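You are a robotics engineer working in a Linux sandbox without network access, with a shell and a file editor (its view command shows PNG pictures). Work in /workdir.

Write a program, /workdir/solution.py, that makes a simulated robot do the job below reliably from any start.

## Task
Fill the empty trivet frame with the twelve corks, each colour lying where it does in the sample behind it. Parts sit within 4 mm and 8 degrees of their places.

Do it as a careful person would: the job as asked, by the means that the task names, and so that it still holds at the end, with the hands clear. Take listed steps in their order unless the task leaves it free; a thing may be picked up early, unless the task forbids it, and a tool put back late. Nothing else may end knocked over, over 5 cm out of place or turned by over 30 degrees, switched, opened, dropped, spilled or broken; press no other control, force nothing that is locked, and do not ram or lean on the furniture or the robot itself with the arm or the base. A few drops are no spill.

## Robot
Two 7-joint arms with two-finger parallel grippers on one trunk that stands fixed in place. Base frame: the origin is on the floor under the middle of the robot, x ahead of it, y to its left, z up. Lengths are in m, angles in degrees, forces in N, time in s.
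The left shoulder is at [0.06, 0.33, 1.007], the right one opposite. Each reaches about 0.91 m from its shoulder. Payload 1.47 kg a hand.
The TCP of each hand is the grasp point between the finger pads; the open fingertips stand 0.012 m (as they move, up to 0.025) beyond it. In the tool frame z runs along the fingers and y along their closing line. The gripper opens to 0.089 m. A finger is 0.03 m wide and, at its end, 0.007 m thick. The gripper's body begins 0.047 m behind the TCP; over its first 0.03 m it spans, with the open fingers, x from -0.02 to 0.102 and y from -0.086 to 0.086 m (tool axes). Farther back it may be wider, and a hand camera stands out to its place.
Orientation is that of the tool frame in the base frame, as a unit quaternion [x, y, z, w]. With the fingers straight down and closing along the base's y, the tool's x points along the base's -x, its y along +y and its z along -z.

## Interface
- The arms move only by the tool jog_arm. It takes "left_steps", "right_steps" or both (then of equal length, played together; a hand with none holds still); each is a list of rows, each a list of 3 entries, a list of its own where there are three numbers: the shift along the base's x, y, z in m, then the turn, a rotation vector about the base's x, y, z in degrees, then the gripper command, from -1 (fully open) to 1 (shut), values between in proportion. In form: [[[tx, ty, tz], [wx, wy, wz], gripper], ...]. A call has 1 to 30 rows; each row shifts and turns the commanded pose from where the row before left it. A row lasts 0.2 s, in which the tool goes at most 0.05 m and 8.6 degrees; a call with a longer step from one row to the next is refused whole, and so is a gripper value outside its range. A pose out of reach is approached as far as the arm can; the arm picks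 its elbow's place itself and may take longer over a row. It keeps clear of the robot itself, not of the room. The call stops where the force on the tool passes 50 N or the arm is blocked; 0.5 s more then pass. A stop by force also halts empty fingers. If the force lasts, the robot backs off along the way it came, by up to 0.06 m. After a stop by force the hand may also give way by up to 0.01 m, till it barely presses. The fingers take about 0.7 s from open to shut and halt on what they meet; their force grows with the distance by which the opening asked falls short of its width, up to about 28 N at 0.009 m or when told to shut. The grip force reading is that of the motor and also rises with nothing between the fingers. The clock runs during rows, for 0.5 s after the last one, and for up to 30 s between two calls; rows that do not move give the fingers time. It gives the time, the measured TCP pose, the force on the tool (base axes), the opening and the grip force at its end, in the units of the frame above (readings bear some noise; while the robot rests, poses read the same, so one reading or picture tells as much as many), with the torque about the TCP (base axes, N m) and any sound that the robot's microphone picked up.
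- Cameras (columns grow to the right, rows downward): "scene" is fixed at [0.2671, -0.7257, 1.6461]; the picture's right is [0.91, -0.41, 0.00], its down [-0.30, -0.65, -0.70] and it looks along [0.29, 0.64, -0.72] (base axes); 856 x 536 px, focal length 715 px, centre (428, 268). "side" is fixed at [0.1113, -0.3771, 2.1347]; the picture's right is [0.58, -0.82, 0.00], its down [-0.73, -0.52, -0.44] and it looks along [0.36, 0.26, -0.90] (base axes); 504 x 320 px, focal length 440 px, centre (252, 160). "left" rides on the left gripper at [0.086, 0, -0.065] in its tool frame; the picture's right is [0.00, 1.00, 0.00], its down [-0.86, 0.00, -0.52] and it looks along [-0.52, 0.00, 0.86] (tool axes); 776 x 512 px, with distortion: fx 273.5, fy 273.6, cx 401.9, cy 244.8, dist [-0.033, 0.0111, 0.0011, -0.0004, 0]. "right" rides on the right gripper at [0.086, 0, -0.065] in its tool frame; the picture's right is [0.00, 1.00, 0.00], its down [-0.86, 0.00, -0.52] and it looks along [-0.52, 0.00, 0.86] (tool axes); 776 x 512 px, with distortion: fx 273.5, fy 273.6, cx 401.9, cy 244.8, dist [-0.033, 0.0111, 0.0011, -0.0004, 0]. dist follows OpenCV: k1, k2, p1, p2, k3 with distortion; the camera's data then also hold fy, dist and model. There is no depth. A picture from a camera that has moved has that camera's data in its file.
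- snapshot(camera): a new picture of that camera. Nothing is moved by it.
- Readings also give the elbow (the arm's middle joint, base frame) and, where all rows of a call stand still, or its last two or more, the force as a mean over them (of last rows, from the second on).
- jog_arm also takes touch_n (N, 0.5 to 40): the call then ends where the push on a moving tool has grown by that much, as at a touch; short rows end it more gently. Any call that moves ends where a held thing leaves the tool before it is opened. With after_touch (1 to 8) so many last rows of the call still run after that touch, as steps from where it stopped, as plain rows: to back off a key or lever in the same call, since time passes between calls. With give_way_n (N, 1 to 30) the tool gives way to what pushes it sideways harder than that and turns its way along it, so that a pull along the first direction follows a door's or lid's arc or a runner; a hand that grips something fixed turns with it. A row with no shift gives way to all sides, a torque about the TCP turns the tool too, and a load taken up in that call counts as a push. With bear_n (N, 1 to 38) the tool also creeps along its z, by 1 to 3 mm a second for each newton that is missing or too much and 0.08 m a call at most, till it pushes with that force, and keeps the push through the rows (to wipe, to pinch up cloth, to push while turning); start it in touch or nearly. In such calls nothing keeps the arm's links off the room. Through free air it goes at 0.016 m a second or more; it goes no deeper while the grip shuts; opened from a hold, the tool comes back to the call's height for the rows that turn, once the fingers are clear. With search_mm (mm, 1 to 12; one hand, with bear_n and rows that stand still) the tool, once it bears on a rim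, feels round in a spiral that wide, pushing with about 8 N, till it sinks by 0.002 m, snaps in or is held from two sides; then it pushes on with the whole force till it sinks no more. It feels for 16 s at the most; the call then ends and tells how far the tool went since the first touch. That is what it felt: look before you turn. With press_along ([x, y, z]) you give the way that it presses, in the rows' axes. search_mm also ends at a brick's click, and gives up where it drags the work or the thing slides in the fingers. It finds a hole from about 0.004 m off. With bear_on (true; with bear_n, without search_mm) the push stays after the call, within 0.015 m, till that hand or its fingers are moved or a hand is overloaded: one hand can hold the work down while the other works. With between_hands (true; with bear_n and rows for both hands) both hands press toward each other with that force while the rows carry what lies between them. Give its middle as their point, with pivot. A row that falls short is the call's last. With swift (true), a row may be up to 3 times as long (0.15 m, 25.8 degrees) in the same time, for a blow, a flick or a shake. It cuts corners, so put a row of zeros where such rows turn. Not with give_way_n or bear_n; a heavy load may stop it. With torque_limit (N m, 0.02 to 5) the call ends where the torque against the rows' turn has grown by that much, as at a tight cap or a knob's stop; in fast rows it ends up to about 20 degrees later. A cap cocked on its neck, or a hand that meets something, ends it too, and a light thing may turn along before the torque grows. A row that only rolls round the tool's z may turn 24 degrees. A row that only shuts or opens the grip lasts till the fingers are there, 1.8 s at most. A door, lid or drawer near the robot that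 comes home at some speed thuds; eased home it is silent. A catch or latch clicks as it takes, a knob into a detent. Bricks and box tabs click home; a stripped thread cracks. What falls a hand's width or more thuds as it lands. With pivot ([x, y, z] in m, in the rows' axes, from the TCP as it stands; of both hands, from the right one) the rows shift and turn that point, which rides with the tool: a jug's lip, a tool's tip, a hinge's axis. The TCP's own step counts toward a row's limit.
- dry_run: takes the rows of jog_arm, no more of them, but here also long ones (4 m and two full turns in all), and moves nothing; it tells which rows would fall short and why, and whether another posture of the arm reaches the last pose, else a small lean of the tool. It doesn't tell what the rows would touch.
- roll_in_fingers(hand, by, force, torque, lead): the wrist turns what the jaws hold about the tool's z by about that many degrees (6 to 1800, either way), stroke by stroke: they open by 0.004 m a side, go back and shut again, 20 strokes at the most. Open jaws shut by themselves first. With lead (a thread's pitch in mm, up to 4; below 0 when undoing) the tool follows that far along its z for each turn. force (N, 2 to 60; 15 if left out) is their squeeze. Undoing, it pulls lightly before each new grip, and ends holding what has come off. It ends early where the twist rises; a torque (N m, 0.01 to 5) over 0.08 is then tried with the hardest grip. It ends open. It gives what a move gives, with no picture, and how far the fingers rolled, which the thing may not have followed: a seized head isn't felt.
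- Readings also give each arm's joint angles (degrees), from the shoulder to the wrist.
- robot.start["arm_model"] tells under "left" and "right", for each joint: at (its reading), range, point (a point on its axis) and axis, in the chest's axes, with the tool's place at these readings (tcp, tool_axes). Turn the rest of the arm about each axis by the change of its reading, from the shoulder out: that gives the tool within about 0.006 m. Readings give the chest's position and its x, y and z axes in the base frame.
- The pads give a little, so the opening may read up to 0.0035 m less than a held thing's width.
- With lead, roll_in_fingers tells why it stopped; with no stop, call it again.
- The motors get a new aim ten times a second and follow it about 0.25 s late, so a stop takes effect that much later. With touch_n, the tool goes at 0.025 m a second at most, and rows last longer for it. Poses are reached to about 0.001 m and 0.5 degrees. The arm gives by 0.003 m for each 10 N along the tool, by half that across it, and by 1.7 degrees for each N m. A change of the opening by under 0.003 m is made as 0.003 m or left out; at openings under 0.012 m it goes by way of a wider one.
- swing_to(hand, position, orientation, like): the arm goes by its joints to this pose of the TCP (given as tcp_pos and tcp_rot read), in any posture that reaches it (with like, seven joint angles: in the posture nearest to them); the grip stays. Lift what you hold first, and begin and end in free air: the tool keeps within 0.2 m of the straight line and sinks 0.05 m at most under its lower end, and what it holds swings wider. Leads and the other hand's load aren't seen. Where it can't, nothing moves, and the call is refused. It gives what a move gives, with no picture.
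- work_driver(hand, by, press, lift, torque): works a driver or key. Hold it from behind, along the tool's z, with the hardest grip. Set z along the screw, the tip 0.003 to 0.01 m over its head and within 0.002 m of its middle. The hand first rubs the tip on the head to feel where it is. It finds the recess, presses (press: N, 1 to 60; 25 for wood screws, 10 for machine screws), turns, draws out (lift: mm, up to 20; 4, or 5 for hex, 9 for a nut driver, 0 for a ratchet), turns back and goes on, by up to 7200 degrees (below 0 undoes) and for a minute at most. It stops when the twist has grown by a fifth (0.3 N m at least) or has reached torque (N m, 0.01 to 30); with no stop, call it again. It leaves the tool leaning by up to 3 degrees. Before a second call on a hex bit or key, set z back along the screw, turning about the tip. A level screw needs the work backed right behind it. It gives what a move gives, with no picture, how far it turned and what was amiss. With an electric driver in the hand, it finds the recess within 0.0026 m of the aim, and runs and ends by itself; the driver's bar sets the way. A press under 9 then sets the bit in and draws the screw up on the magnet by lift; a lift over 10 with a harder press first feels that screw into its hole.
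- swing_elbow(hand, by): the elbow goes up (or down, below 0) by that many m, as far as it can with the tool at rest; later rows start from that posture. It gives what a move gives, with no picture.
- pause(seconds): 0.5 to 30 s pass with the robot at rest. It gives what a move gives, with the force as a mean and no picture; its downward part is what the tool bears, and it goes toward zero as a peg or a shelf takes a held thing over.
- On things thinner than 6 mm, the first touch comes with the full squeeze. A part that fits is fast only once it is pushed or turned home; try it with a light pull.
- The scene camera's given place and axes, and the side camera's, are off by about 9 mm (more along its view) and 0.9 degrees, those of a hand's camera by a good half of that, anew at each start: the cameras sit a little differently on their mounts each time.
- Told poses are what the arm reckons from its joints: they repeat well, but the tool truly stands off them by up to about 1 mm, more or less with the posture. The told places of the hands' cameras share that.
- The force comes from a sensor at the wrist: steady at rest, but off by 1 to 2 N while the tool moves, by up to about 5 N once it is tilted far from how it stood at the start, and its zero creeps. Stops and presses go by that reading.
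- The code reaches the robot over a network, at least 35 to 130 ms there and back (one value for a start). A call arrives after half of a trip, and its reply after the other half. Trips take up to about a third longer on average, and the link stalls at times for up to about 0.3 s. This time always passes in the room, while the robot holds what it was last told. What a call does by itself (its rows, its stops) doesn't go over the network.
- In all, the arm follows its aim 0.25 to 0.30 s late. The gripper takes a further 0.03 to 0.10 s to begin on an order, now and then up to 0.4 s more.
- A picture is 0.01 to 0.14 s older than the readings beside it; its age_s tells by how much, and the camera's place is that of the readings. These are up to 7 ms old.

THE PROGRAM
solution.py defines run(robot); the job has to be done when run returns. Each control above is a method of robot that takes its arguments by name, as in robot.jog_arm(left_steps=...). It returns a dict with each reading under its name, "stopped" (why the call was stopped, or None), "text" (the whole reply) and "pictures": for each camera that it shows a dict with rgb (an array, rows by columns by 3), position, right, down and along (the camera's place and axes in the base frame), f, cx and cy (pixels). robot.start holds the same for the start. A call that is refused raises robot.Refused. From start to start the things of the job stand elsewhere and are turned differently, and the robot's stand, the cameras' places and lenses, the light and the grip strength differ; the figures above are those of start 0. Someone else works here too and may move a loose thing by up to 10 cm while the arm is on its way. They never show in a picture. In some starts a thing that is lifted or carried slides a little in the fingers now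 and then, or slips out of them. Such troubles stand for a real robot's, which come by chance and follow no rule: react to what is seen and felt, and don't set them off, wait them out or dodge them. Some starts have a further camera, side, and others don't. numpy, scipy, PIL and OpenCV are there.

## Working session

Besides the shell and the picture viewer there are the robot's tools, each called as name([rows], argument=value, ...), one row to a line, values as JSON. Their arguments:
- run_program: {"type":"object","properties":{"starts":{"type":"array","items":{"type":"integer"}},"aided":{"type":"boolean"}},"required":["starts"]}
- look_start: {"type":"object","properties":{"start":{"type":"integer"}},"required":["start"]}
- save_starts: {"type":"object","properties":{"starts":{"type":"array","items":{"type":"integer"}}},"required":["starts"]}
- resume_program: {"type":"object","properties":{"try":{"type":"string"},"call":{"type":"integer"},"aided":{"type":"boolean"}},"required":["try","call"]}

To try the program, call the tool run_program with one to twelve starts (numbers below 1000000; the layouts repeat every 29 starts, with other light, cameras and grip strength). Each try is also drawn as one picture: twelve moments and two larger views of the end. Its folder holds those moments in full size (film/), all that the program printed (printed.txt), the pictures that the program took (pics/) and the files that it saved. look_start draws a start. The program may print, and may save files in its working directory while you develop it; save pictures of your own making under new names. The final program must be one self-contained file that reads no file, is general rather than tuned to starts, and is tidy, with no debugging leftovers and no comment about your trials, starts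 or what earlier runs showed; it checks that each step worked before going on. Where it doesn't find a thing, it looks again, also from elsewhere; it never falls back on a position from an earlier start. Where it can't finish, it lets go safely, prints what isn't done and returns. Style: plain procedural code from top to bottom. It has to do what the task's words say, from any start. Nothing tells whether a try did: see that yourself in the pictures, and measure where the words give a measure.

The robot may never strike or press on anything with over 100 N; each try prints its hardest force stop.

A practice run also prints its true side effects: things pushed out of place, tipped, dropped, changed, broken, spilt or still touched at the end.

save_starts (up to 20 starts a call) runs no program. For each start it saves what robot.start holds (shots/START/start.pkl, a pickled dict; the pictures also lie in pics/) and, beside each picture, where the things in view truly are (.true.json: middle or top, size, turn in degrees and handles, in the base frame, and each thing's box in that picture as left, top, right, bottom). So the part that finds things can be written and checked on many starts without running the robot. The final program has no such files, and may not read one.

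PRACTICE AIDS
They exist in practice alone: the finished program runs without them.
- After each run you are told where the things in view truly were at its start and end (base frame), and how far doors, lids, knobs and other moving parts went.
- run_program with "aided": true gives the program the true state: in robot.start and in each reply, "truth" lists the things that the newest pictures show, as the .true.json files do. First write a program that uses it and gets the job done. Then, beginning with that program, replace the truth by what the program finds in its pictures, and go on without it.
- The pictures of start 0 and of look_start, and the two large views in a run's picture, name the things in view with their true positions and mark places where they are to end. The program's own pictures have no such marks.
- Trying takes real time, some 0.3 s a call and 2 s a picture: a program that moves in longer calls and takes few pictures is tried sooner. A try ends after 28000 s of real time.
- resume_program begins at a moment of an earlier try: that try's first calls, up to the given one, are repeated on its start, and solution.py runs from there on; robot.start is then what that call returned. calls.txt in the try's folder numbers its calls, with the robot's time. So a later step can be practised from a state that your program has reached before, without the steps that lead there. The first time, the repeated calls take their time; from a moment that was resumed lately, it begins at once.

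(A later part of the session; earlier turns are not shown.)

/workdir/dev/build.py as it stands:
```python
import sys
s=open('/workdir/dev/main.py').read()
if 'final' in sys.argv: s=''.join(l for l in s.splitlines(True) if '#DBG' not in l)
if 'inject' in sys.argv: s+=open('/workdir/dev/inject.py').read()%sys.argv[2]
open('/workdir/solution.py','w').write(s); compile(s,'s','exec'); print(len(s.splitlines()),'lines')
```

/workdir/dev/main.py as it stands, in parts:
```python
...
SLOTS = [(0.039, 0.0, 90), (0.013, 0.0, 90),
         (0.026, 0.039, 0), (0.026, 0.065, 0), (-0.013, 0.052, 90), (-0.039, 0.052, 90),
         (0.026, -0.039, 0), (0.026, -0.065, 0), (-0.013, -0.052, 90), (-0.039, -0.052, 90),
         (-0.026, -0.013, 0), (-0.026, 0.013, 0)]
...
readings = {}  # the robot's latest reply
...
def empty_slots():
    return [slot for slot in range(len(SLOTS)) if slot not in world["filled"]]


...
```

```bash
cd /workdir; sed -n 1,60p solution.py; echo ...; sed -n '/^def read_sample/,/^def missing_colours/p;/^def let_go/,$p' solution.py; grep -n "#" solution.py | grep -v -- "-----"
```

```text
"""Fill the trivet frame with twelve corks in the colour pattern of the sample behind it.

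Each hand takes corks by their flat ends, so that its fingers stay above the frame's dividers.
A pose of a thing is (x, y, z, yaw, pitch), in metres and degrees; a cork lies along its x axis.
"""
from collections import Counter

import cv2
import numpy as np
from scipy.ndimage import map_coordinates
from scipy.optimize import linear_sum_assignment
from scipy.spatial.transform import Rotation

# The robot; places on the hand are in the tool frame.
SIDE = {"left": 1, "right": -1}
UP = np.array([0.0, 0.0, 1.0])
DOWN = np.diag([-1.0, 1.0, -1.0])
OPEN = 0.089
SLACK = 0.018  # how much wider than a cork the fingers open to take it
SQUEEZE = 0.013  # how much narrower than a cork they are told to shut
CAMERA_AT = np.array([0.086, 0.0, -0.065])
CAMERA_AXES = np.array([[0, 1, 0], [-0.8563, 0, -0.5165], [-0.5165, 0, 0.8563]])
CAMERA_NOSE = np.array([[0.102, -0.035, -0.047], [0.102, 0.035, -0.047]])
REST_JOINTS = [-15, -15, 0, 130, 0, 65, -105]

# The things. The frame's origin is the middle of its rim's top, with x away from the robot.
TABLE = 0.76
COLOURS = ["pale", "dark", "wine"]
RADIUS, LENGTH = 0.011, 0.048
OUTLINE = 0.985  # a cork's rounded edges make it look this much smaller
TABLE_TINT = np.array([1, 0.95, 1])
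RIM_HEIGHT = 0.022
RIM_OUTER, RIM_INNER = np.array([0.0648, 0.0907]), np.array([0.0506, 0.07665])
WOOD_DEPTH = 0.01065
SAMPLE_TILT, SAMPLE_RISE = 52.0, 0.053

# Slots as (x, y, yaw), in an order that leaves room for the fingers at the corks' ends.
SLOTS = [(0.039, 0.0, 90), (0.013, 0.0, 90),
         (0.026, 0.039, 0), (0.026, 0.065, 0), (-0.013, 0.052, 90), (-0.039, 0.052, 90),
         (0.026, -0.039, 0), (0.026, -0.065, 0), (-0.013, -0.052, 90), (-0.039, -0.052, 90),
         (-0.026, -0.013, 0), (-0.026, 0.013, 0)]

# Mixes of red, green and blue in which each kind of thing outshines its background.
CONTRAST = {"pale": [1, 0, -1], "dark": [0.6, -0.2, -0.8], "wine": [1, -1, 0],
            "wood": [1, 0, -1], "finger": [-0.15, -0.15, -0.15]}

TRIES = 5  # fresh attempts in a row that may fail without filling a slot

readings = {}  # the robot's latest reply
gaps = {}  # for each hand, the opening that its fingers were last told
mounts = {}  # for each hand, how its camera sits off its given place
sources = {}  # for each hand, where it last took a cork
world = {}  # the frame, the sample and its pattern, the loose corks, the filled slots and the busy hand


class Setback(Exception):
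    """A step did not go as planned."""


# ---------------------------------------------------------------- geometry
...
def read_sample(robot):
    """Read the sample's colours until each is ahead of any other by two views."""
    votes = np.zeros((len(SLOTS), len(COLOURS)), int)
    hand = world["busy"]
    for ahead, aside, distance in ((0.02, 0, 0.28), (0, 0.02, 0.25), (0.04, -0.04, 0.3), (0.04, 0.06, 0.3)):
        target = world["frame"][:3] + [ahead, aside * SIDE[hand], 0]
        if "sample" in world:
            target[1] = world["sample"][1] + aside * SIDE[hand]
        view = look_at(robot, hand, target, distance, 0, gap=0.02)
        pose = search_sample(view)
        if pose is None:
            continue
        world["sample"] = pose
        colours = [cork_colour(view, slot_pose(pose, slot)) for slot in range(len(SLOTS))]
        votes += np.array(colours)[:, None] == np.array(COLOURS)
        if np.diff(np.sort(votes))[:, -1].min() >= 2:
            world["pattern"] = [COLOURS[k] for k in votes.argmax(1)]
            return
    raise Setback("the sample could not be read")


def missing_colours():
def let_go(robot, hand):
    """Lay down a cork that the hand still holds, and take the hand away."""
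    if holds(hand) and hand in sources:
        try:
            lay_down(robot, hand)
        except Setback:
            position, tool = hand_pose(hand)
            if holds(hand):
                feel(robot, hand, np.r_[position[:2], TABLE + 0.025], tool, 0.005)
                set_gap(robot, hand, finger_gap(hand) + 0.008)
    rest(robot, hand)


# ---------------------------------------------------------------- the job

def work(robot):
    """Do what is left of the job, from a fresh look at everything."""
    locate_frame(robot)
    for hand in ("right", "left"):
        if hand not in mounts:
            calibrate(robot, hand)
    if "pattern" not in world:
        read_sample(robot)
    survey(robot)
    if missing_colours():
        clear_stray(robot)
    while job := next_job():
        hand, cork, slot = job
        place(robot, hand, slot, pick(robot, hand, cork))
        if not seat(robot, hand, slot):
            raise Setback("a cork did not go into its slot")
        world["filled"].add(slot)
    inspect(robot)
    if empty_slots():
        raise Setback("no cork of the right colour is in sight and in reach")


def run(robot):
    """Work until the frame is filled, starting afresh after each setback."""
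    readings.update(robot.start)
    world.update(filled=set(), loose=[])
    for hand in SIDE:
        gaps[hand] = OPEN
        rest(robot, hand)
    most_filled, tries_left = 0, TRIES
    while tries_left:
        try:
            work(robot)
            trouble = None
        except (Setback, robot.Refused) as setback:
            trouble = str(setback)
        if "busy" in world:
            let_go(robot, world["busy"])
        if trouble is None:
            print("All twelve corks are seated as in the sample.")
            return
        tries_left = TRIES if len(world["filled"]) > most_filled else tries_left - 1
        most_filled = max(most_filled, len(world["filled"]))
    print(f"Not done: {len(empty_slots())} of the {len(SLOTS)} slots are not filled, because {trouble}.")
14:# The robot; places on the hand are in the tool frame.
19:SLACK = 0.018  # how much wider than a cork the fingers open to take it
20:SQUEEZE = 0.013  # how much narrower than a cork they are told to shut
26:# The things. The frame's origin is the middle of its rim's top, with x away from the robot.
30:OUTLINE = 0.985  # a cork's rounded edges make it look this much smaller
37:# Slots as (x, y, yaw), in an order that leaves room for the fingers at the corks' ends.
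43:# Mixes of red, green and blue in which each kind of thing outshines its background.
47:TRIES = 5  # fresh attempts in a row that may fail without filling a slot
49:readings = {}  # the robot's latest reply
50:gaps = {}  # for each hand, the opening that its fingers were last told
51:mounts = {}  # for each hand, how its camera sits off its given place
52:sources = {}  # for each hand, where it last took a cork
53:world = {}  # the frame, the sample and its pattern, the loose corks, the filled slots and the busy hand
319:        # The middle of a side is left out, as the tray's rails and the lettering run along it.
797:        # A cork is turned only above the frame, so that it cannot roll toward the table's edge.
810:    # The way in runs square to the cork's axis, so that a tilted cork slides past the slot's ends.
```

```bash
cd /workdir; python - <<'E'
p='dev/main.py'; s=open(p).read()
def r(a,b):
    global s
    assert s.count(a)==1,(s.count(a),a); s=s.replace(a,b)
r('''    readings.update(robot.start)
''','''    for state in (readings, gaps, mounts, sources, world):
        state.clear()
    readings.update(robot.start)
''')
r('''    print(f"Not done: {len(empty_slots())} of the {len(SLOTS)} slots are not filled, because {trouble}.")''',
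'''    print(f"Not done, because {trouble}. Slots still to fill: {len(empty_slots())} of {len(SLOTS)}.")''')
open(p,'w').write(s)
E
python dev/build.py final; cp solution.py dev/final_b.py
```

```text
954 lines
```

run_program(starts=[20,21,22,23,24,25,26,27,28,4021,73310,918273])

```text
start 20: the program ran to its end; ended at 402 s after 250 calls; force stops 0; side effects: none; picture: runs/020_start20/film.png
truly, at the start (base frame, m): trivet frame middle [0.602, -0.063, 0.771], turned -98.0 degrees; wine-stained cork middle [0.507, -0.303, 0.776], turned -92.0 degrees; pale cork middle [0.523, 0.237, 0.776], turned -93.0 degrees; dark cork middle [0.591, -0.306, 0.776], turned -92.0 degrees; dark cork middle [0.517, 0.113, 0.776], turned -93.0 degrees; pale cork middle [0.601, 0.109, 0.776], turned -93.0 degrees; wine-stained cork middle [0.607, 0.233, 0.776], turned -93.0 degrees; pale cork middle [0.505, -0.365, 0.776], turned -92.0 degrees; dark cork middle [0.508, -0.241, 0.776], turned -92.0 degrees; wine-stained cork middle [0.52, 0.175, 0.776], turned -93.0 degrees; wine-stained cork middle [0.589, -0.367, 0.776], turned -92.0 degrees; dark cork middle [0.604, 0.171, 0.776], turned -93.0 degrees; pale cork middle [0.592, -0.244, 0.776], turned -92.0 degrees; cork tray middle [0.549, -0.304, 0.766], turned -92.0 degrees; cork tray middle [0.562, 0.173, 0.766], turned -93.0 degrees
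truly, at the end (base frame, m): trivet frame middle [0.602, -0.063, 0.771], turned -98.0 degrees; wine-stained cork middle [0.582, -0.113, 0.782], turned 172.0 degrees; pale cork middle [0.596, -0.01, 0.782], turned -8.0 degrees; dark cork middle [0.622, -0.105, 0.782], turned -98.0 degrees; dark cork middle [0.578, -0.046, 0.782], turned -98.0 degrees; pale cork middle [0.636, -0.003, 0.782], turned -98.0 degrees; wine-stained cork middle [0.571, -0.006, 0.782], turned -8.0 degrees; pale cork middle [0.618, -0.131, 0.782], turned -98.0 degrees; dark cork middle [0.575, -0.072, 0.782], turned -98.0 degrees; wine-stained cork middle [0.615, -0.064, 0.782], turned -8.0 degrees; wine-stained cork middle [0.64, -0.068, 0.782], turned 172.0 degrees; dark cork middle [0.633, -0.028, 0.782], turned -98.0 degrees; pale cork middle [0.556, -0.109, 0.782], turned 172.0 degrees; cork tray middle [0.549, -0.304, 0.766], turned -92.0 degrees; dip dish middle [0.72, -0.41, 0.78], turned -90.0 degrees; tumbler middle [0.73, -0.56, 0.806], turned -90.0 degrees
All twelve corks are seated as in the sample.

start 21: the program ran to its end; ended at 422 s after 250 calls; force stops 0; side effects: none; picture: runs/020_start21/film.png
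truly, at the start (base frame, m): trivet frame middle [0.69, -0.12, 0.771], turned -90.0 degrees; wine-stained cork middle [0.603, -0.341, 0.776], turned -92.0 degrees; pale cork middle [0.614, 0.2, 0.776], turned -100.0 degrees; dark cork middle [0.687, -0.344, 0.776], turned -92.0 degrees; dark cork middle [0.592, 0.078, 0.776], turned -100.0 degrees; pale cork middle [0.674, 0.062, 0.776], turned -100.0 degrees; wine-stained cork middle [0.697, 0.184, 0.776], turned -100.0 degrees; pale cork middle [0.601, -0.403, 0.776], turned -92.0 degrees; dark cork middle [0.605, -0.279, 0.776], turned -92.0 degrees; wine-stained cork middle [0.603, 0.139, 0.776], turned -100.0 degrees; wine-stained cork middle [0.685, -0.406, 0.776], turned -92.0 degrees; dark cork middle [0.686, 0.123, 0.776], turned -100.0 degrees; pale cork middle [0.689, -0.282, 0.776], turned -92.0 degrees; cork tray middle [0.644, 0.131, 0.766], turned -100.0 degrees
truly, at the end (base frame, m): trivet frame middle [0.69, -0.12, 0.771], turned -90.0 degrees; wine-stained cork middle [0.677, -0.172, 0.782], turned -180.0 degrees; pale cork middle [0.678, -0.068, 0.782], turned 0.0 degrees; dark cork middle [0.664, -0.133, 0.782], turned -90.0 degrees; dark cork middle [0.716, -0.159, 0.782], turned -90.0 degrees; pale cork middle [0.65, -0.172, 0.782], turned 180.0 degrees; wine-stained cork middle [0.651, -0.068, 0.782], turned 0.0 degrees; pale cork middle [0.716, -0.055, 0.782], turned -90.0 degrees; dark cork middle [0.716, -0.081, 0.782], turned -90.0 degrees; wine-stained cork middle [0.729, -0.12, 0.782], turned 180.0 degrees; wine-stained cork middle [0.704, -0.12, 0.782], turned 180.0 degrees; dark cork middle [0.664, -0.107, 0.782], turned -90.0 degrees; pale cork middle [0.716, -0.185, 0.782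], turned -90.0 degrees; cork tray middle [0.645, -0.343, 0.766], turned -92.0 degrees
truly, parts that move: middle table drawer slides from 0 (shut) to 330 (open) mm: 0 at the start, 0 to 0 on the way, 0 at the end
All twelve corks are seated as in the sample.

start 22: the program ran to its end; ended at 414 s after 250 calls; force stops 0; side effects: none; picture: runs/020_start22/film.png
truly, at the start (base frame, m): trivet frame middle [0.685, -0.013, 0.771], turned -91.0 degrees; wine-stained cork middle [0.59, -0.281, 0.776], turned -83.0 degrees; pale cork middle [0.619, 0.277, 0.776], turned -84.0 degrees; dark cork middle [0.673, -0.27, 0.776], turned -83.0 degrees; dark cork middle [0.632, 0.154, 0.776], turned -84.0 degrees; pale cork middle [0.716, 0.162, 0.776], turned -84.0 degrees; wine-stained cork middle [0.703, 0.286, 0.776], turned -84.0 degrees; pale cork middle [0.598, -0.342, 0.776], turned -83.0 degrees; dark cork middle [0.582, -0.219, 0.776], turned -83.0 degrees; wine-stained cork middle [0.626, 0.215, 0.776], turned -84.0 degrees; wine-stained cork middle [0.681, -0.331, 0.776], turned -83.0 degrees; dark cork middle [0.709, 0.224, 0.776], turned -84.0 degrees; pale cork middle [0.665, -0.208, 0.776], turned -83.0 degrees
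truly, at the end (base frame, m): trivet frame middle [0.685, -0.013, 0.771], turned -91.0 degrees; wine-stained cork middle [0.673, -0.065, 0.782], turned 179.0 degrees; pale cork middle [0.712, 0.052, 0.782], turned -91.0 degrees; dark cork middle [0.711, -0.052, 0.782], turned -91.0 degrees; dark cork middle [0.66, 0.0, 0.782], turned -90.0 degrees; pale cork middle [0.674, 0.039, 0.782], turned -1.0 degrees; wine-stained cork middle [0.699, -0.013, 0.782], turned -1.0 degrees; pale cork middle [0.71, -0.078, 0.782], turned -91.0 degrees; dark cork middle [0.66, -0.025, 0.782], turned -91.0 degrees; wine-stained cork middle [0.648, 0.039, 0.782], turned -1.0 degrees; wine-stained cork middle [0.724, -0.014, 0.782], turned 179.0 degrees; dark cork middle [0.712, 0.025, 0.782], turned -91.0 degrees; pale cork middle [0.646, -0.065, 0.782], turned 179.0 degrees; cork tray middle [0.631, -0.275, 0.766], turned -83.0 degrees; cork tray middle [0.668, 0.22, 0.766], turned -84.0 degrees
truly, parts that move: middle table drawer slides from 0 (shut) to 330 (open) mm: 0 at the start, 0 to 0 on the way, 0 at the end
All twelve corks are seated as in the sample.

start 23: the program ran to its end; ended at 414 s after 252 calls; force stops 0; side effects: none; picture: runs/020_start23/film.png
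truly, at the start (base frame, m): trivet frame middle [0.547, 0.015, 0.771], turned -90.0 degrees; wine-stained cork middle [0.457, -0.231, 0.776], turned -86.0 degrees; pale cork middle [0.45, 0.332, 0.776], turned -98.0 degrees; dark cork middle [0.541, -0.226, 0.776], turned -86.0 degrees; dark cork middle [0.433, 0.209, 0.776], turned -98.0 degrees; pale cork middle [0.516, 0.197, 0.776], turned -98.0 degrees; wine-stained cork middle [0.534, 0.32, 0.776], turned -98.0 degrees; pale cork middle [0.461, -0.293, 0.776], turned -86.0 degrees; dark cork middle [0.453, -0.169, 0.776], turned -86.0 degrees; wine-stained cork middle [0.442, 0.27, 0.776], turned -98.0 degrees; wine-stained cork middle [0.545, -0.288, 0.776], turned -86.0 degrees; dark cork middle [0.525, 0.258, 0.776], turned -98.0 degrees; pale cork middle [0.537, -0.164, 0.776], turned -86.0 degrees; cork tray middle [0.483, 0.264, 0.766], turned -98.0 degrees; sample trivet middle [0.706, 0.069, 0.831], turned -88.0 degrees; cork tray middle [0.499, -0.228, 0.766], turned -86.0 degrees
truly, at the end (base frame, m): trivet frame middle [0.547, 0.015, 0.771], turned -90.0 degrees; wine-stained cork middle [0.534, -0.037, 0.782], turned -180.0 degrees; pale cork middle [0.534, 0.067, 0.782], turned 0.0 degrees; dark cork middle [0.573, -0.024, 0.782], turned -90.0 degrees; dark cork middle [0.522, 0.027, 0.782], turned -90.0 degrees; pale cork middle [0.573, 0.08, 0.782], turned -90.0 degrees; wine-stained cork middle [0.508, 0.067, 0.782], turned 0.0 degrees; pale cork middle [0.573, -0.05, 0.782], turned -90.0 degrees; dark cork middle [0.521, 0.002, 0.782], turned -90.0 degrees; wine-stained cork middle [0.585, 0.015, 0.782], turned 0.0 degrees; wine-stained cork middle [0.561, 0.015, 0.782], turned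 180.0 degrees; dark cork middle [0.573, 0.054, 0.782], turned -90.0 degrees; pale cork middle [0.508, -0.037, 0.782], turned 180.0 degrees; cork tray middle [0.483, 0.264, 0.766], turned -98.0 degrees; tumbler middle [0.68, -0.46, 0.806], turned -90.0 degrees; cork tray middle [0.499, -0.228, 0.766], turned -86.0 degrees
truly, parts that move: middle table drawer slides from 0 (shut) to 330 (open) mm: 0 at the start, 0 to 0 on the way, 0 at the end
All twelve corks are seated as in the sample.

start 24: the program ran to its end; ended at 434 s after 254 calls; force stops 0; side effects: none; picture: runs/020_start24/film.png
truly, at the start (base frame, m): trivet frame middle [0.701, -0.082, 0.771], turned -91.0 degrees; wine-stained cork middle [0.604, -0.32, 0.776], turned -93.0 degrees; pale cork middle [0.578, 0.215, 0.776], turned -81.0 degrees; dark cork middle [0.688, -0.324, 0.776], turned -93.0 degrees; dark cork middle [0.597, 0.093, 0.776], turned -81.0 degrees; pale cork middle [0.68, 0.106, 0.776], turned -81.0 degrees; wine-stained cork middle [0.661, 0.228, 0.776], turned -81.0 degrees; pale cork middle [0.601, -0.382, 0.776], turned -93.0 degrees; dark cork middle [0.607, -0.258, 0.776], turned -93.0 degrees; wine-stained cork middle [0.587, 0.154, 0.776], turned -81.0 degrees; wine-stained cork middle [0.684, -0.386, 0.776], turned -93.0 degrees; dark cork middle [0.67, 0.167, 0.776], turned -81.0 degrees; pale cork middle [0.691, -0.262, 0.776], turned -93.0 degrees; cork tray middle [0.629, 0.16, 0.766], turned -81.0 degrees
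truly, at the end (base frame, m): trivet frame middle [0.701, -0.082, 0.771], turned -91.0 degrees; wine-stained cork middle [0.714, -0.082, 0.782], turned 179.0 degrees; pale cork middle [0.728, -0.018, 0.782], turned -91.0 degrees; dark cork middle [0.728, -0.043, 0.782], turned -91.0 degrees; dark cork middle [0.675, -0.095, 0.782], turned -91.0 degrees; pale cork middle [0.69, -0.03, 0.782], turned -1.0 degrees; wine-stained cork middle [0.664, -0.029, 0.782], turned -1.0 degrees; pale cork middle [0.725, -0.147, 0.782], turned -92.0 degrees; dark cork middle [0.726, -0.122, 0.782], turned -91.0 degrees; wine-stained cork middle [0.74, -0.083, 0.782], turned -2.0 degrees; wine-stained cork middle [0.688, -0.133, 0.782], turned 179.0 degrees; dark cork middle [0.676, -0.069, 0.782], turned -91.0 degrees; pale cork middle [0.661, -0.133, 0.782], turned 178.0 degrees; cork tray middle [0.646, -0.322, 0.766], turned -93.0 degrees
truly, parts that move: middle table drawer slides from 0 (shut) to 330 (open) mm: 0 at the start, 0 to 0 on the way, 0 at the end
All twelve corks are seated as in the sample.

start 25: the program ran to its end; ended at 430 s after 254 calls; force stops 0; side effects: none; picture: runs/020_start25/film.png
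truly, at the start (base frame, m): trivet frame middle [0.69, -0.02, 0.771], turned -90.0 degrees; wine-stained cork middle [0.604, -0.254, 0.776], turned -89.0 degrees; pale cork middle [0.619, 0.269, 0.776], turned -85.0 degrees; dark cork middle [0.688, -0.253, 0.776], turned -89.0 degrees; dark cork middle [0.629, 0.146, 0.776], turned -85.0 degrees; pale cork middle [0.713, 0.153, 0.776], turned -85.0 degrees; wine-stained cork middle [0.703, 0.276, 0.776], turned -85.0 degrees; pale cork middle [0.605, -0.316, 0.776], turned -89.0 degrees; dark cork middle [0.603, -0.192, 0.776], turned -89.0 degrees; wine-stained cork middle [0.624, 0.208, 0.776], turned -85.0 degrees; wine-stained cork middle [0.689, -0.315, 0.776], turned -89.0 degrees; dark cork middle [0.708, 0.215, 0.776], turned -85.0 degrees; pale cork middle [0.687, -0.191, 0.776], turned -89.0 degrees
truly, at the end (base frame, m): trivet frame middle [0.69, -0.02, 0.771], turned -90.0 degrees; wine-stained cork middle [0.703, -0.02, 0.782], turned 179.0 degrees; pale cork middle [0.676, 0.032, 0.782], turned 0.0 degrees; dark cork middle [0.664, -0.033, 0.782], turned -90.0 degrees; dark cork middle [0.664, -0.008, 0.782], turned -90.0 degrees; pale cork middle [0.716, 0.045, 0.782], turned -90.0 degrees; wine-stained cork middle [0.652, 0.032, 0.782], turned 0.0 degrees; pale cork middle [0.716, -0.085, 0.782], turned -90.0 degrees; dark cork middle [0.716, -0.06, 0.782], turned -90.0 degrees; wine-stained cork middle [0.728, -0.02, 0.782], turned 0.0 degrees; wine-stained cork middle [0.677, -0.072, 0.782], turned 180.0 degrees; dark cork middle [0.716, 0.018, 0.782], turned -91.0 degrees; pale cork middle [0.652, -0.072, 0.782], turned 180.0 degrees; cork tray middle [0.646, -0.253, 0.766], turned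 -89.0 degrees; cork tray middle [0.666, 0.211, 0.766], turned -85.0 degrees
truly, parts that move: middle table drawer slides from 0 (shut) to 330 (open) mm: 0 at the start, 0 to 0 on the way, 0 at the end
All twelve corks are seated as in the sample.

start 26: the program ran to its end; ended at 423 s after 252 calls; force stops 0; side effects: none; picture: runs/020_start26/film.png
truly, at the start (base frame, m): trivet frame middle [0.734, 0.026, 0.771], turned -86.0 degrees; wine-stained cork middle [0.641, -0.221, 0.776], turned -79.0 degrees; pale cork middle [0.636, 0.315, 0.776], turned -81.0 degrees; dark cork middle [0.724, -0.205, 0.776], turned -79.0 degrees; dark cork middle [0.655, 0.193, 0.776], turned -81.0 degrees; pale cork middle [0.738, 0.206, 0.776], turned -81.0 degrees; wine-stained cork middle [0.719, 0.329, 0.776], turned -81.0 degrees; pale cork middle [0.653, -0.282, 0.776], turned -79.0 degrees; dark cork middle [0.629, -0.16, 0.776], turned -79.0 degrees; wine-stained cork middle [0.645, 0.254, 0.776], turned -81.0 degrees; wine-stained cork middle [0.736, -0.266, 0.776], turned -79.0 degrees; dark cork middle [0.728, 0.267, 0.776], turned -81.0 degrees; pale cork middle [0.712, -0.144, 0.776], turned -79.0 degrees; cork tray middle [0.687, 0.261, 0.766], turned -81.0 degrees; cork tray middle [0.682, -0.213, 0.766], turned -79.0 degrees
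truly, at the end (base frame, m): trivet frame middle [0.734, 0.026, 0.771], turned -86.0 degrees; wine-stained cork middle [0.726, -0.026, 0.782], turned -176.0 degrees; pale cork middle [0.755, 0.092, 0.782], turned -86.0 degrees; dark cork middle [0.71, 0.012, 0.782], turned -86.0 degrees; dark cork middle [0.757, 0.066, 0.782], turned -86.0 degrees; pale cork middle [0.718, 0.077, 0.782], turned 5.0 degrees; wine-stained cork middle [0.773, 0.029, 0.782], turned 4.0 degrees; pale cork middle [0.765, -0.036, 0.782], turned -86.0 degrees; dark cork middle [0.763, -0.011, 0.782], turned -86.0 degrees; wine-stained cork middle [0.692, 0.075, 0.782], turned 4.0 degrees; wine-stained cork middle [0.747, 0.027, 0.782], turned -177.0 degrees; dark cork middle [0.708, 0.037, 0.782], turned -85.0 degrees; pale cork middle [0.7, -0.029, 0.782], turned -175.0 degrees; cork tray middle [0.687, 0.261, 0.766], turned -81.0 degrees
truly, parts that move: middle table drawer slides from 0 (shut) to 330 (open) mm: 0 at the start, 0 to 0 on the way, 0 at the end
All twelve corks are seated as in the sample.

start 27: the program ran to its end; ended at 413 s after 248 calls; force stops 0; side effects: none; picture: runs/020_start27/film.png
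truly, at the start (base frame, m): trivet frame middle [0.719, 0.006, 0.771], turned -92.0 degrees; wine-stained cork middle [0.601, -0.224, 0.776], turned -88.0 degrees; pale cork middle [0.626, 0.346, 0.776], turned -90.0 degrees; dark cork middle [0.685, -0.221, 0.776], turned -88.0 degrees; dark cork middle [0.627, 0.222, 0.776], turned -90.0 degrees; pale cork middle [0.711, 0.222, 0.776], turned -90.0 degrees; wine-stained cork middle [0.71, 0.346, 0.776], turned -90.0 degrees; pale cork middle [0.603, -0.286, 0.776], turned -88.0 degrees; dark cork middle [0.599, -0.162, 0.776], turned -88.0 degrees; wine-stained cork middle [0.627, 0.284, 0.776], turned -90.0 degrees; wine-stained cork middle [0.687, -0.283, 0.776], turned -88.0 degrees; dark cork middle [0.711, 0.284, 0.776], turned -90.0 degrees; pale cork middle [0.683, -0.159, 0.776], turned -88.0 degrees; cork tray middle [0.669, 0.284, 0.766], turned -90.0 degrees
truly, at the end (base frame, m): trivet frame middle [0.719, 0.006, 0.771], turned -92.0 degrees; wine-stained cork middle [0.704, -0.046, 0.782], turned 178.0 degrees; pale cork middle [0.747, 0.069, 0.782], turned -92.0 degrees; dark cork middle [0.693, -0.006, 0.782], turned -92.0 degrees; dark cork middle [0.693, 0.02, 0.782], turned -92.0 degrees; pale cork middle [0.707, 0.058, 0.782], turned -2.0 degrees; wine-stained cork middle [0.732, 0.005, 0.782], turned -1.0 degrees; pale cork middle [0.743, -0.06, 0.782], turned -92.0 degrees; dark cork middle [0.743, -0.035, 0.782], turned -92.0 degrees; wine-stained cork middle [0.682, 0.059, 0.782], turned -2.0 degrees; wine-stained cork middle [0.757, 0.005, 0.782], turned 179.0 degrees; dark cork middle [0.746, 0.043, 0.782], turned -92.0 degrees; pale cork middle [0.679, -0.045, 0.782], turned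 178.0 degrees; cork tray middle [0.669, 0.284, 0.766], turned -90.0 degrees; cork tray middle [0.643, -0.222, 0.766], turned -88.0 degrees
truly, parts that move: middle table drawer slides from 0 (shut) to 330 (open) mm: 0 at the start, 0 to 0 on the way, 0 at the end
All twelve corks are seated as in the sample.

start 28: the program ran to its end; ended at 407 s after 248 calls; force stops 0; side effects: none; picture: runs/020_start28/film.png
truly, at the start (base frame, m): trivet frame middle [0.686, 0.025, 0.771], turned -86.0 degrees; wine-stained cork middle [0.58, -0.207, 0.776], turned -94.0 degrees; pale cork middle [0.612, 0.322, 0.776], turned -95.0 degrees; dark cork middle [0.664, -0.214, 0.776], turned -94.0 degrees; dark cork middle [0.601, 0.199, 0.776], turned -95.0 degrees; pale cork middle [0.685, 0.191, 0.776], turned -95.0 degrees; wine-stained cork middle [0.696, 0.315, 0.776], turned -95.0 degrees; pale cork middle [0.575, -0.269, 0.776], turned -94.0 degrees; dark cork middle [0.585, -0.146, 0.776], turned -94.0 degrees; wine-stained cork middle [0.606, 0.261, 0.776], turned -95.0 degrees; wine-stained cork middle [0.659, -0.276, 0.776], turned -94.0 degrees; dark cork middle [0.69, 0.253, 0.776], turned -95.0 degrees; pale cork middle [0.668, -0.152, 0.776], turned -94.0 degrees
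truly, at the end (base frame, m): trivet frame middle [0.686, 0.025, 0.771], turned -86.0 degrees; wine-stained cork middle [0.678, -0.028, 0.782], turned -176.0 degrees; pale cork middle [0.708, 0.091, 0.782], turned -86.0 degrees; dark cork middle [0.715, -0.012, 0.782], turned -86.0 degrees; dark cork middle [0.66, 0.036, 0.782], turned -86.0 degrees; pale cork middle [0.671, 0.076, 0.782], turned 4.0 degrees; wine-stained cork middle [0.7, 0.026, 0.782], turned 4.0 degrees; pale cork middle [0.717, -0.037, 0.782], turned -86.0 degrees; dark cork middle [0.661, 0.01, 0.782], turned -86.0 degrees; wine-stained cork middle [0.645, 0.074, 0.782], turned 4.0 degrees; wine-stained cork middle [0.726, 0.027, 0.782], turned -176.0 degrees; dark cork middle [0.709, 0.066, 0.782], turned -86.0 degrees; pale cork middle [0.652, -0.03, 0.782], turned -176.0 degrees; cork tray middle [0.648, 0.257, 0.766], turned -95.0 degrees; cork tray middle [0.622, -0.211, 0.766], turned -94.0 degrees
truly, parts that move: middle table drawer slides from 0 (shut) to 330 (open) mm: 0 at the start, 0 to 0 on the way, 0 at the end
All twelve corks are seated as in the sample.

start 4021: the program ran to its end; ended at 435 s after 254 calls; force stops 0; side effects: none; picture: runs/020_start4021/film.png
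truly, at the start (base frame, m): trivet frame middle [0.647, -0.131, 0.771], turned -91.0 degrees; wine-stained cork middle [0.557, -0.358, 0.776], turned -88.0 degrees; pale cork middle [0.547, 0.181, 0.776], turned -88.0 degrees; dark cork middle [0.641, -0.355, 0.776], turned -88.0 degrees; dark cork middle [0.551, 0.057, 0.776], turned -88.0 degrees; pale cork middle [0.635, 0.06, 0.776], turned -88.0 degrees; wine-stained cork middle [0.631, 0.183, 0.776], turned -88.0 degrees; pale cork middle [0.559, -0.42, 0.776], turned -88.0 degrees; dark cork middle [0.555, -0.296, 0.776], turned -88.0 degrees; wine-stained cork middle [0.549, 0.119, 0.776], turned -88.0 degrees; wine-stained cork middle [0.643, -0.417, 0.776], turned -88.0 degrees; dark cork middle [0.633, 0.122, 0.776], turned -88.0 degrees; pale cork middle [0.639, -0.293, 0.776], turned -88.0 degrees; cork tray middle [0.599, -0.356, 0.766], turned -88.0 degrees; cork tray middle [0.591, 0.12, 0.766], turned -88.0 degrees
truly, at the end (base frame, m): trivet frame middle [0.647, -0.131, 0.771], turned -91.0 degrees; wine-stained cork middle [0.634, -0.183, 0.782], turned 179.0 degrees; pale cork middle [0.636, -0.079, 0.782], turned -1.0 degrees; dark cork middle [0.673, -0.17, 0.782], turned -91.0 degrees; dark cork middle [0.622, -0.118, 0.782], turned -91.0 degrees; pale cork middle [0.675, -0.067, 0.782], turned -91.0 degrees; wine-stained cork middle [0.609, -0.078, 0.782], turned -1.0 degrees; pale cork middle [0.608, -0.182, 0.782], turned 179.0 degrees; dark cork middle [0.674, -0.092, 0.782], turned -91.0 degrees; wine-stained cork middle [0.686, -0.131, 0.782], turned -1.0 degrees; wine-stained cork middle [0.66, -0.131, 0.782], turned 179.0 degrees; dark cork middle [0.622, -0.143, 0.782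], turned -91.0 degrees; pale cork middle [0.672, -0.196, 0.782], turned -90.0 degrees; cork tray middle [0.599, -0.356, 0.766], turned -88.0 degrees; dip dish middle [0.77, -0.46, 0.78], turned -90.0 degrees
truly, parts that move: left table drawer slides from 0 (shut) to 330 (open) mm: 0 at the start, 0 to 0 on the way, 0 at the end; middle table drawer slides from 0 (shut) to 330 (open) mm: 0 at the start, 0 to 0 on the way, 0 at the end
All twelve corks are seated as in the sample.

start 73310: the program ran to its end; ended at 414 s after 248 calls; force stops 0; side effects: none; picture: runs/020_start73310/film.png
truly, at the start (base frame, m): trivet frame middle [0.719, 0.006, 0.771], turned -92.0 degrees; wine-stained cork middle [0.601, -0.224, 0.776], turned -88.0 degrees; pale cork middle [0.626, 0.346, 0.776], turned -90.0 degrees; dark cork middle [0.685, -0.221, 0.776], turned -88.0 degrees; dark cork middle [0.627, 0.222, 0.776], turned -90.0 degrees; pale cork middle [0.711, 0.222, 0.776], turned -90.0 degrees; wine-stained cork middle [0.71, 0.346, 0.776], turned -90.0 degrees; pale cork middle [0.603, -0.286, 0.776], turned -88.0 degrees; dark cork middle [0.599, -0.162, 0.776], turned -88.0 degrees; wine-stained cork middle [0.627, 0.284, 0.776], turned -90.0 degrees; wine-stained cork middle [0.687, -0.283, 0.776], turned -88.0 degrees; dark cork middle [0.711, 0.284, 0.776], turned -90.0 degrees; pale cork middle [0.683, -0.159, 0.776], turned -88.0 degrees; cork tray middle [0.643, -0.222, 0.766], turned -88.0 degrees
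truly, at the end (base frame, m): trivet frame middle [0.719, 0.006, 0.771], turned -92.0 degrees; wine-stained cork middle [0.705, -0.046, 0.782], turned 179.0 degrees; pale cork middle [0.708, 0.058, 0.782], turned -2.0 degrees; dark cork middle [0.744, -0.035, 0.782], turned -92.0 degrees; dark cork middle [0.694, 0.02, 0.782], turned -92.0 degrees; pale cork middle [0.747, 0.069, 0.782], turned -92.0 degrees; wine-stained cork middle [0.732, 0.005, 0.782], turned -2.0 degrees; pale cork middle [0.743, -0.059, 0.782], turned -92.0 degrees; dark cork middle [0.693, -0.007, 0.782], turned -93.0 degrees; wine-stained cork middle [0.682, 0.059, 0.782], turned -2.0 degrees; wine-stained cork middle [0.757, 0.004, 0.782], turned 178.0 degrees; dark cork middle [0.746, 0.044, 0.782], turned -92.0 degrees; pale cork middle [0.678, -0.045, 0.782], turned 178.0 degrees; cork tray middle [0.669, 0.284, 0.766], turned -90.0 degrees; cork tray middle [0.643, -0.222, 0.766], turned -88.0 degrees
truly, parts that move: middle table drawer slides from 0 (shut) to 330 (open) mm: 0 at the start, 0 to 0 on the way, 0 at the end
All twelve corks are seated as in the sample.

start 918273: the program ran to its end; ended at 616 s after 356 calls; force stops 0; side effects: none; picture: runs/020_start918273/film.png
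truly, at the start (base frame, m): trivet frame middle [0.537, -0.093, 0.771], turned -88.0 degrees; wine-stained cork middle [0.43, -0.314, 0.776], turned -95.0 degrees; pale cork middle [0.44, 0.243, 0.776], turned -88.0 degrees; dark cork middle [0.514, -0.321, 0.776], turned -95.0 degrees; dark cork middle [0.444, 0.119, 0.776], turned -88.0 degrees; pale cork middle [0.528, 0.122, 0.776], turned -88.0 degrees; wine-stained cork middle [0.524, 0.246, 0.776], turned -88.0 degrees; pale cork middle [0.425, -0.375, 0.776], turned -95.0 degrees; dark cork middle [0.436, -0.252, 0.776], turned -95.0 degrees; wine-stained cork middle [0.442, 0.181, 0.776], turned -88.0 degrees; wine-stained cork middle [0.508, -0.383, 0.776], turned -95.0 degrees; dark cork middle [0.526, 0.184, 0.776], turned -88.0 degrees; pale cork middle [0.52, -0.259, 0.776], turned -95.0 degrees; cork tray middle [0.484, 0.182, 0.766], turned -88.0 degrees; cork tray middle [0.472, -0.317, 0.766], turned -95.0 degrees; record brush middle [0.69, 0.25, 0.771], turned -98.0 degrees
truly, at the end (base frame, m): trivet frame middle [0.537, -0.093, 0.771], turned -88.0 degrees; wine-stained cork middle [0.526, -0.145, 0.782], turned -179.0 degrees; pale cork middle [0.562, -0.028, 0.782], turned -88.0 degrees; dark cork middle [0.511, -0.107, 0.782], turned -89.0 degrees; dark cork middle [0.511, -0.081, 0.782], turned -89.0 degrees; pale cork middle [0.523, -0.041, 0.782], turned 1.0 degrees; wine-stained cork middle [0.575, -0.092, 0.782], turned 2.0 degrees; pale cork middle [0.499, -0.146, 0.782], turned -178.0 degrees; dark cork middle [0.564, -0.13, 0.782], turned -88.0 degrees; wine-stained cork middle [0.497, -0.042, 0.782], turned 1.0 degrees; wine-stained cork middle [0.55, -0.092, 0.782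], turned -178.0 degrees; dark cork middle [0.562, -0.053, 0.782], turned -88.0 degrees; pale cork middle [0.565, -0.157, 0.782], turned -88.0 degrees; cork tray middle [0.472, -0.317, 0.766], turned -95.0 degrees; tumbler middle [0.68, -0.56, 0.806], turned -90.0 degrees; dip dish middle [0.67, -0.41, 0.78], turned -90.0 degrees
All twelve corks are seated as in the sample.
```

```bash
cd /workdir; cat > dev/chk.py <<'E'
import sys,numpy as np
SL=[(0.039,0,90),(0.013,0,90),(0.026,0.039,0),(0.026,0.065,0),(-0.013,0.052,90),(-0.039,0.052,90),(0.026,-0.039,0),(0.026,-0.065,0),(-0.013,-0.052,90),(-0.039,-0.052,90),(-0.026,-0.013,0),(-0.026,0.013,0)]
COL='wpddpwpdwwdp'
for line in sys.stdin:
    n,*v=line.split(); a=np.array(v,float).reshape(13,3); f=a[0]; t=np.radians(f[2]+90); R=np.array([[np.cos(t),-np.sin(t)],[np.sin(t),np.cos(t)]])
    pat=['?']*12; D=[];A=[]
    for c,k in zip(COL,a[1:]):
        d=np.linalg.norm(np.array(SL)[:,:2]*1e3-(k[:2]-f[:2])@R,axis=1); s=d.argmin(); pat[s]=c; D.append(d[s]); A.append(abs((k[2]-f[2]-SL[s][2]+90)%180-90))
    print(n,''.join(pat),'max off %.1f mm %.0f deg'%(max(D),max(A)))
E
python dev/chk.py <<'E'
20 602 -63 -98 582 -113 172 596 -10 -8 622 -105 -98 578 -46 -98 636 -3 -98 571 -6 -8 618 -131 -98 575 -72 -98 615 -64 -8 640 -68 172 633 -28 -98 556 -109 172
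21 690 -120 -90 677 -172 -180 678 -68 0 664 -133 -90 716 -159 -90 650 -172 180 651 -68 0 716 -55 -90 716 -81 -90 729 -120 180 704 -120 180 664 -107 -90 716 -185 -90
22 685 -13 -91 673 -65 179 712 52 -91 711 -52 -91 660 0 -90 674 39 -1 699 -13 -1 710 -78 -91 660 -25 -91 648 39 -1 724 -14 179 712 25 -91 646 -65 179
23 547 15 -90 534 -37 -180 534 67 0 573 -24 -90 522 27 -90 573 80 -90 508 67 0 573 -50 -90 521 2 -90 585 15 0 561 15 180 573 54 -90 508 -37 180
24 701 -82 -91 714 -82 179 728 -18 -91 728 -43 -91 675 -95 -91 690 -30 -1 664 -29 -1 725 -147 -92 726 -122 -91 740 -83 -2 688 -133 179 676 -69 -91 661 -133 178
25 690 -20 -90 703 -20 179 676 32 0 664 -33 -90 664 -8 -90 716 45 -90 652 32 0 716 -85 -90 716 -60 -90 728 -20 0 677 -72 180 716 18 -91 652 -72 180
26 734 26 -86 726 -26 -176 755 92 -86 710 12 -86 757 66 -86 718 77 5 773 29 4 765 -36 -86 763 -11 -86 692 75 4 747 27 -177 708 37 -85 700 -29 -175
27 719 6 -92 704 -46 178 747 69 -92 693 -6 -92 693 20 -92 707 58 -2 732 5 -1 743 -60 -92 743 -35 -92 682 59 -2 757 5 179 746 43 -92 679 -45 178
28 686 25 -86 678 -28 -176 708 91 -86 715 -12 -86 660 36 -86 671 76 4 700 26 4 717 -37 -86 661 10 -86 645 74 4 726 27 -176 709 66 -86 652 -30 -176
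4021 647 -131 -91 634 -183 179 636 -79 -1 673 -170 -91 622 -118 -91 675 -67 -91 609 -78 -1 608 -182 179 674 -92 -91 686 -131 -1 660 -131 179 622 -143 -91 672 -196 -90
73310 719 6 -92 705 -46 179 708 58 -2 744 -35 -92 694 20 -92 747 69 -92 732 5 -2 743 -59 -92 693 -7 -93 682 59 -2 757 4 178 746 44 -92 678 -45 178
918273 537 -93 -88 526 -145 -179 562 -28 -88 511 -107 -89 511 -81 -89 523 -41 1 575 -92 2 499 -146 -178 564 -130 -88 497 -42 1 550 -92 -178 562 -53 -88 565 -157 -88
E
awk '{printf "%s:%s ", $1, substr($4,1,2)} END{print ""}' runs/020_start918273/calls.txt; ls runs/020_start918273/pics | tr '\n' ' '
```

```text
20 wwdppwdpwpdd max off 1.1 mm 0 deg
21 wwdppwdpwpdd max off 1.0 mm 0 deg
22 wwdppwdpwpdd max off 1.9 mm 1 deg
23 wwdppwdpwpdd max off 1.4 mm 0 deg
24 wwdppwdpwpdd max off 1.2 mm 1 deg
25 wwdppwdpwpdd max off 1.0 mm 1 deg
26 wwdppwdpwpdd max off 1.6 mm 1 deg
27 wwdppwdpwpdd max off 1.3 mm 1 deg
28 wwdppwdpwpdd max off 1.6 mm 0 deg
4021 wwdppwdpwpdd max off 1.3 mm 1 deg
73310 wwdppwdpwpdd max off 1.2 mm 1 deg
918273 wwdppwdpwpdd max off 1.6 mm 1 deg
1:sw 2:sw 3:jo 4:sn 5:jo 6:sn 7:jo 8:sn 9:jo 10:sn 11:jo 12:sw 13:jo 14:sn 15:jo 16:sn 17:jo 18:sn 19:jo 20:sn 21:jo 22:sn 23:jo 24:sn 25:jo 26:sn 27:jo 28:sw 29:jo 30:sn 31:jo 32:sw 33:jo 34:sn 35:jo 36:jo 37:jo 38:jo 39:jo 40:jo 41:sn 42:jo 43:sn 44:jo 45:jo 46:jo 47:jo 48:jo 49:jo 50:jo 51:jo 52:sw 53:jo 54:sn 55:jo 56:jo 57:jo 58:jo 59:jo 60:jo 61:sn 62:jo 63:sn 64:jo 65:jo 66:jo 67:jo 68:jo 69:jo 70:jo 71:jo 72:sw 73:jo 74:sn 75:jo 76:jo 77:jo 78:jo 79:jo 80:sn 81:jo 82:sn 83:jo 84:jo 85:jo 86:jo 87:jo 88:jo 89:jo 90:jo 91:sn 92:jo 93:jo 94:jo 95:jo 96:jo 97:sn 98:jo 99:sn 100:jo 101:jo 102:jo 103:jo 104:jo 105:jo 106:jo 107:jo 108:sn 109:jo 110:jo 111:jo 112:jo 113:jo 114:jo 115:sn 116:jo 117:sn 118:jo 119:jo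 120:jo 121:jo 122:jo 123:jo 124:jo 125:jo 126:sn 127:jo 128:jo 129:jo 130:jo 131:jo 132:jo 133:sn 134:jo 135:sn 136:jo 137:jo 138:jo 139:jo 140:jo 141:jo 142:jo 143:jo 144:sw 145:jo 146:sn 147:jo 148:jo 149:jo 150:jo 151:jo 152:sn 153:jo 154:sn 155:jo 156:jo 157:jo 158:jo 159:jo 160:jo 161:jo 162:jo 163:sn 164:jo 165:jo 166:jo 167:jo 168:jo 169:sn 170:jo 171:sn 172:jo 173:jo 174:jo 175:jo 176:jo 177:jo 178:jo 179:jo 180:sn 181:jo 182:jo 183:jo 184:jo 185:jo 186:jo 187:sn 188:jo 189:sn 190:jo 191:jo 192:jo 193:jo 194:jo 195:jo 196:jo 197:jo 198:sn 199:jo 200:jo 201:jo 202:jo 203:jo 204:jo 205:sn 206:jo 207:sn 208:jo 209:jo 210:jo 211:jo 212:jo 213:jo 214:jo 215:jo 216:jo 217:jo 218:jo 219:jo 220:jo 221:jo 222:jo 223:jo 224:jo 225:jo 226:jo 227:jo 228:jo 229:jo 230:jo 231:jo 232:jo 233:jo 234:jo 235:jo 236:jo 237:jo 238:jo 239:jo 240:jo 241:jo 242:jo 243:jo 244:jo 245:jo 246:jo 247:jo 248:jo 249:jo 250:jo 251:jo 252:jo 253:jo 254:jo 255:jo 256:jo 257:sw 258:jo 259:sn 260:jo 261:sn 262:jo 263:sw 264:jo 265:sn 266:jo 267:sn 268:jo 269:sn 270:jo 271:sn 272:jo 273:sw 274:jo 275:sn 276:jo 277:sn 278:jo 279:sn 280:jo 281:sn 282:jo 283:jo 284:jo 285:jo 286:jo 287:jo 288:jo 289:jo 290:jo 291:jo 292:jo 293:jo 294:jo 295:jo 296:jo 297:jo 298:jo 299:jo 300:jo 301:jo 302:jo 303:jo 304:jo 305:jo 306:jo 307:jo 308:jo 309:jo 310:jo 311:jo 312:jo 313:jo 314:jo 315:jo 316:sn 317:jo 318:jo 319:jo 320:jo 321:jo 322:sn 323:jo 324:sn 325:jo 326:jo 327:jo 328:jo 329:jo 330:jo 331:jo 332:jo 333:sw 334:jo 335:sn 336:jo 337:jo 338:jo 339:jo 340:jo 341:sn 342:jo 343:sn 344:jo 345:jo 346:jo 347:jo 348:jo 349:jo 350:jo 351:jo 352:sw 353:jo 354:sn 355:jo 356:sw 
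000_left.json 000_left.png 000_right.json 000_right.png 000_scene.json 000_scene.png 000_side.json 000_side.png 005_right.json 005_right.png 007_right.json 007_right.png 010_right.json 010_right.png 012_right.json 012_right.png 018_left.json 018_left.png 020_left.json 020_left.png 023_left.json 023_left.png 025_left.json 025_left.png 028_left.json 028_left.png 030_left.json 030_left.png 033_left.json 033_left.png 038_right.json 038_right.png 043_left.json 043_left.png 052_left.json 052_left.png 054_left.json 054_left.png 068_right.json 068_right.png 077_right.json 077_right.png 079_right.json 079_right.png 094_left.json 094_left.png 101_left.json 101_left.png 103_left.json 103_left.png 114_left.json 114_left.png 121_left.json 121_left.png 123_left.json 123_left.png 133_left.json 133_left.png 141_left.json 141_left.png 143_left.json 143_left.png 154_left.json 154_left.png 162_left.json 162_left.png 164_left.json 164_left.png 177_right.json 177_right.png 183_right.json 183_right.png 185_right.json 185_right.png 195_right.json 195_right.png 202_right.json 202_right.png 204_right.json 204_right.png 214_right.json 214_right.png 222_right.json 222_right.png 224_right.json 224_right.png 234_right.json 234_right.png 241_right.json 241_right.png 243_right.json 243_right.png 300_right.json 300_right.png 302_right.json 302_right.png 306_left.json 306_left.png 308_left.json 308_left.png 311_left.json 311_left.png 313_left.json 313_left.png 317_right.json 317_right.png 319_right.json 319_right.png 321_right.json 321_right.png 323_right.json 323_right.png 361_right.json 361_right.png 367_right.json 367_right.png 369_right.json 369_right.png 381_left.json 381_left.png 387_left.json 387_left.png 389_left.json 389_left.png 401_right.json 401_right.png 
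```

View /workdir/runs/020_start918273/film.png

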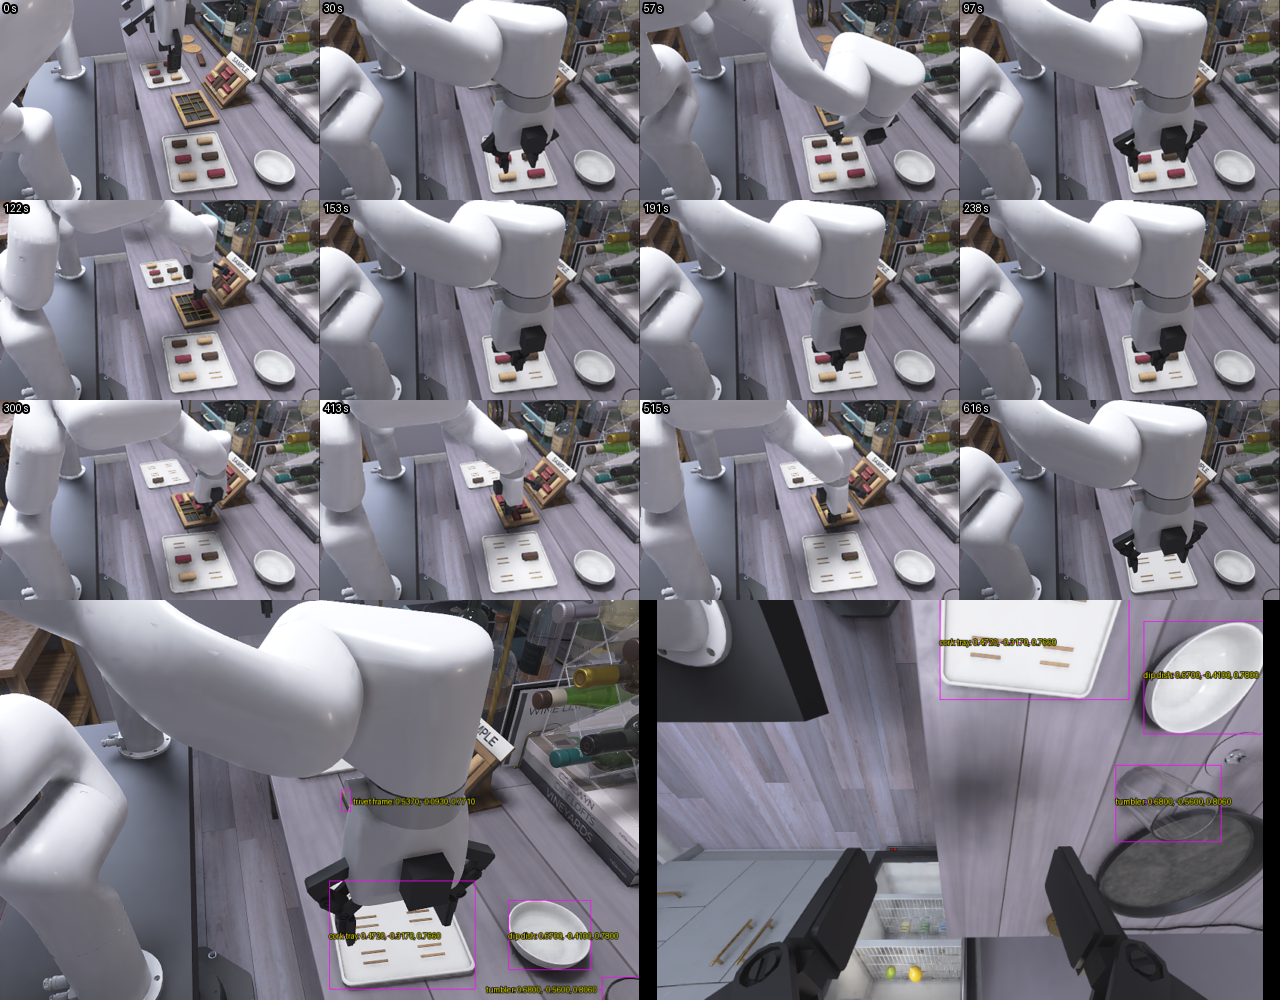

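```bash
cd /workdir; python - <<'E'
import cv2,numpy as np
d='runs/020_start918273/pics/'
ims=[]
for n in ('234_right','241_right','243_right','323_right'):
    im=cv2.imread(d+n+'.png'); cv2.putText(im,n,(5,20),0,.6,(0,255,255),2); ims.append(im)
cv2.imwrite('dev/a.png',np.vstack([np.hstack(ims[:2]),np.hstack(ims[2:])]))
E
python dev/build.py
```

```text
984 lines
```

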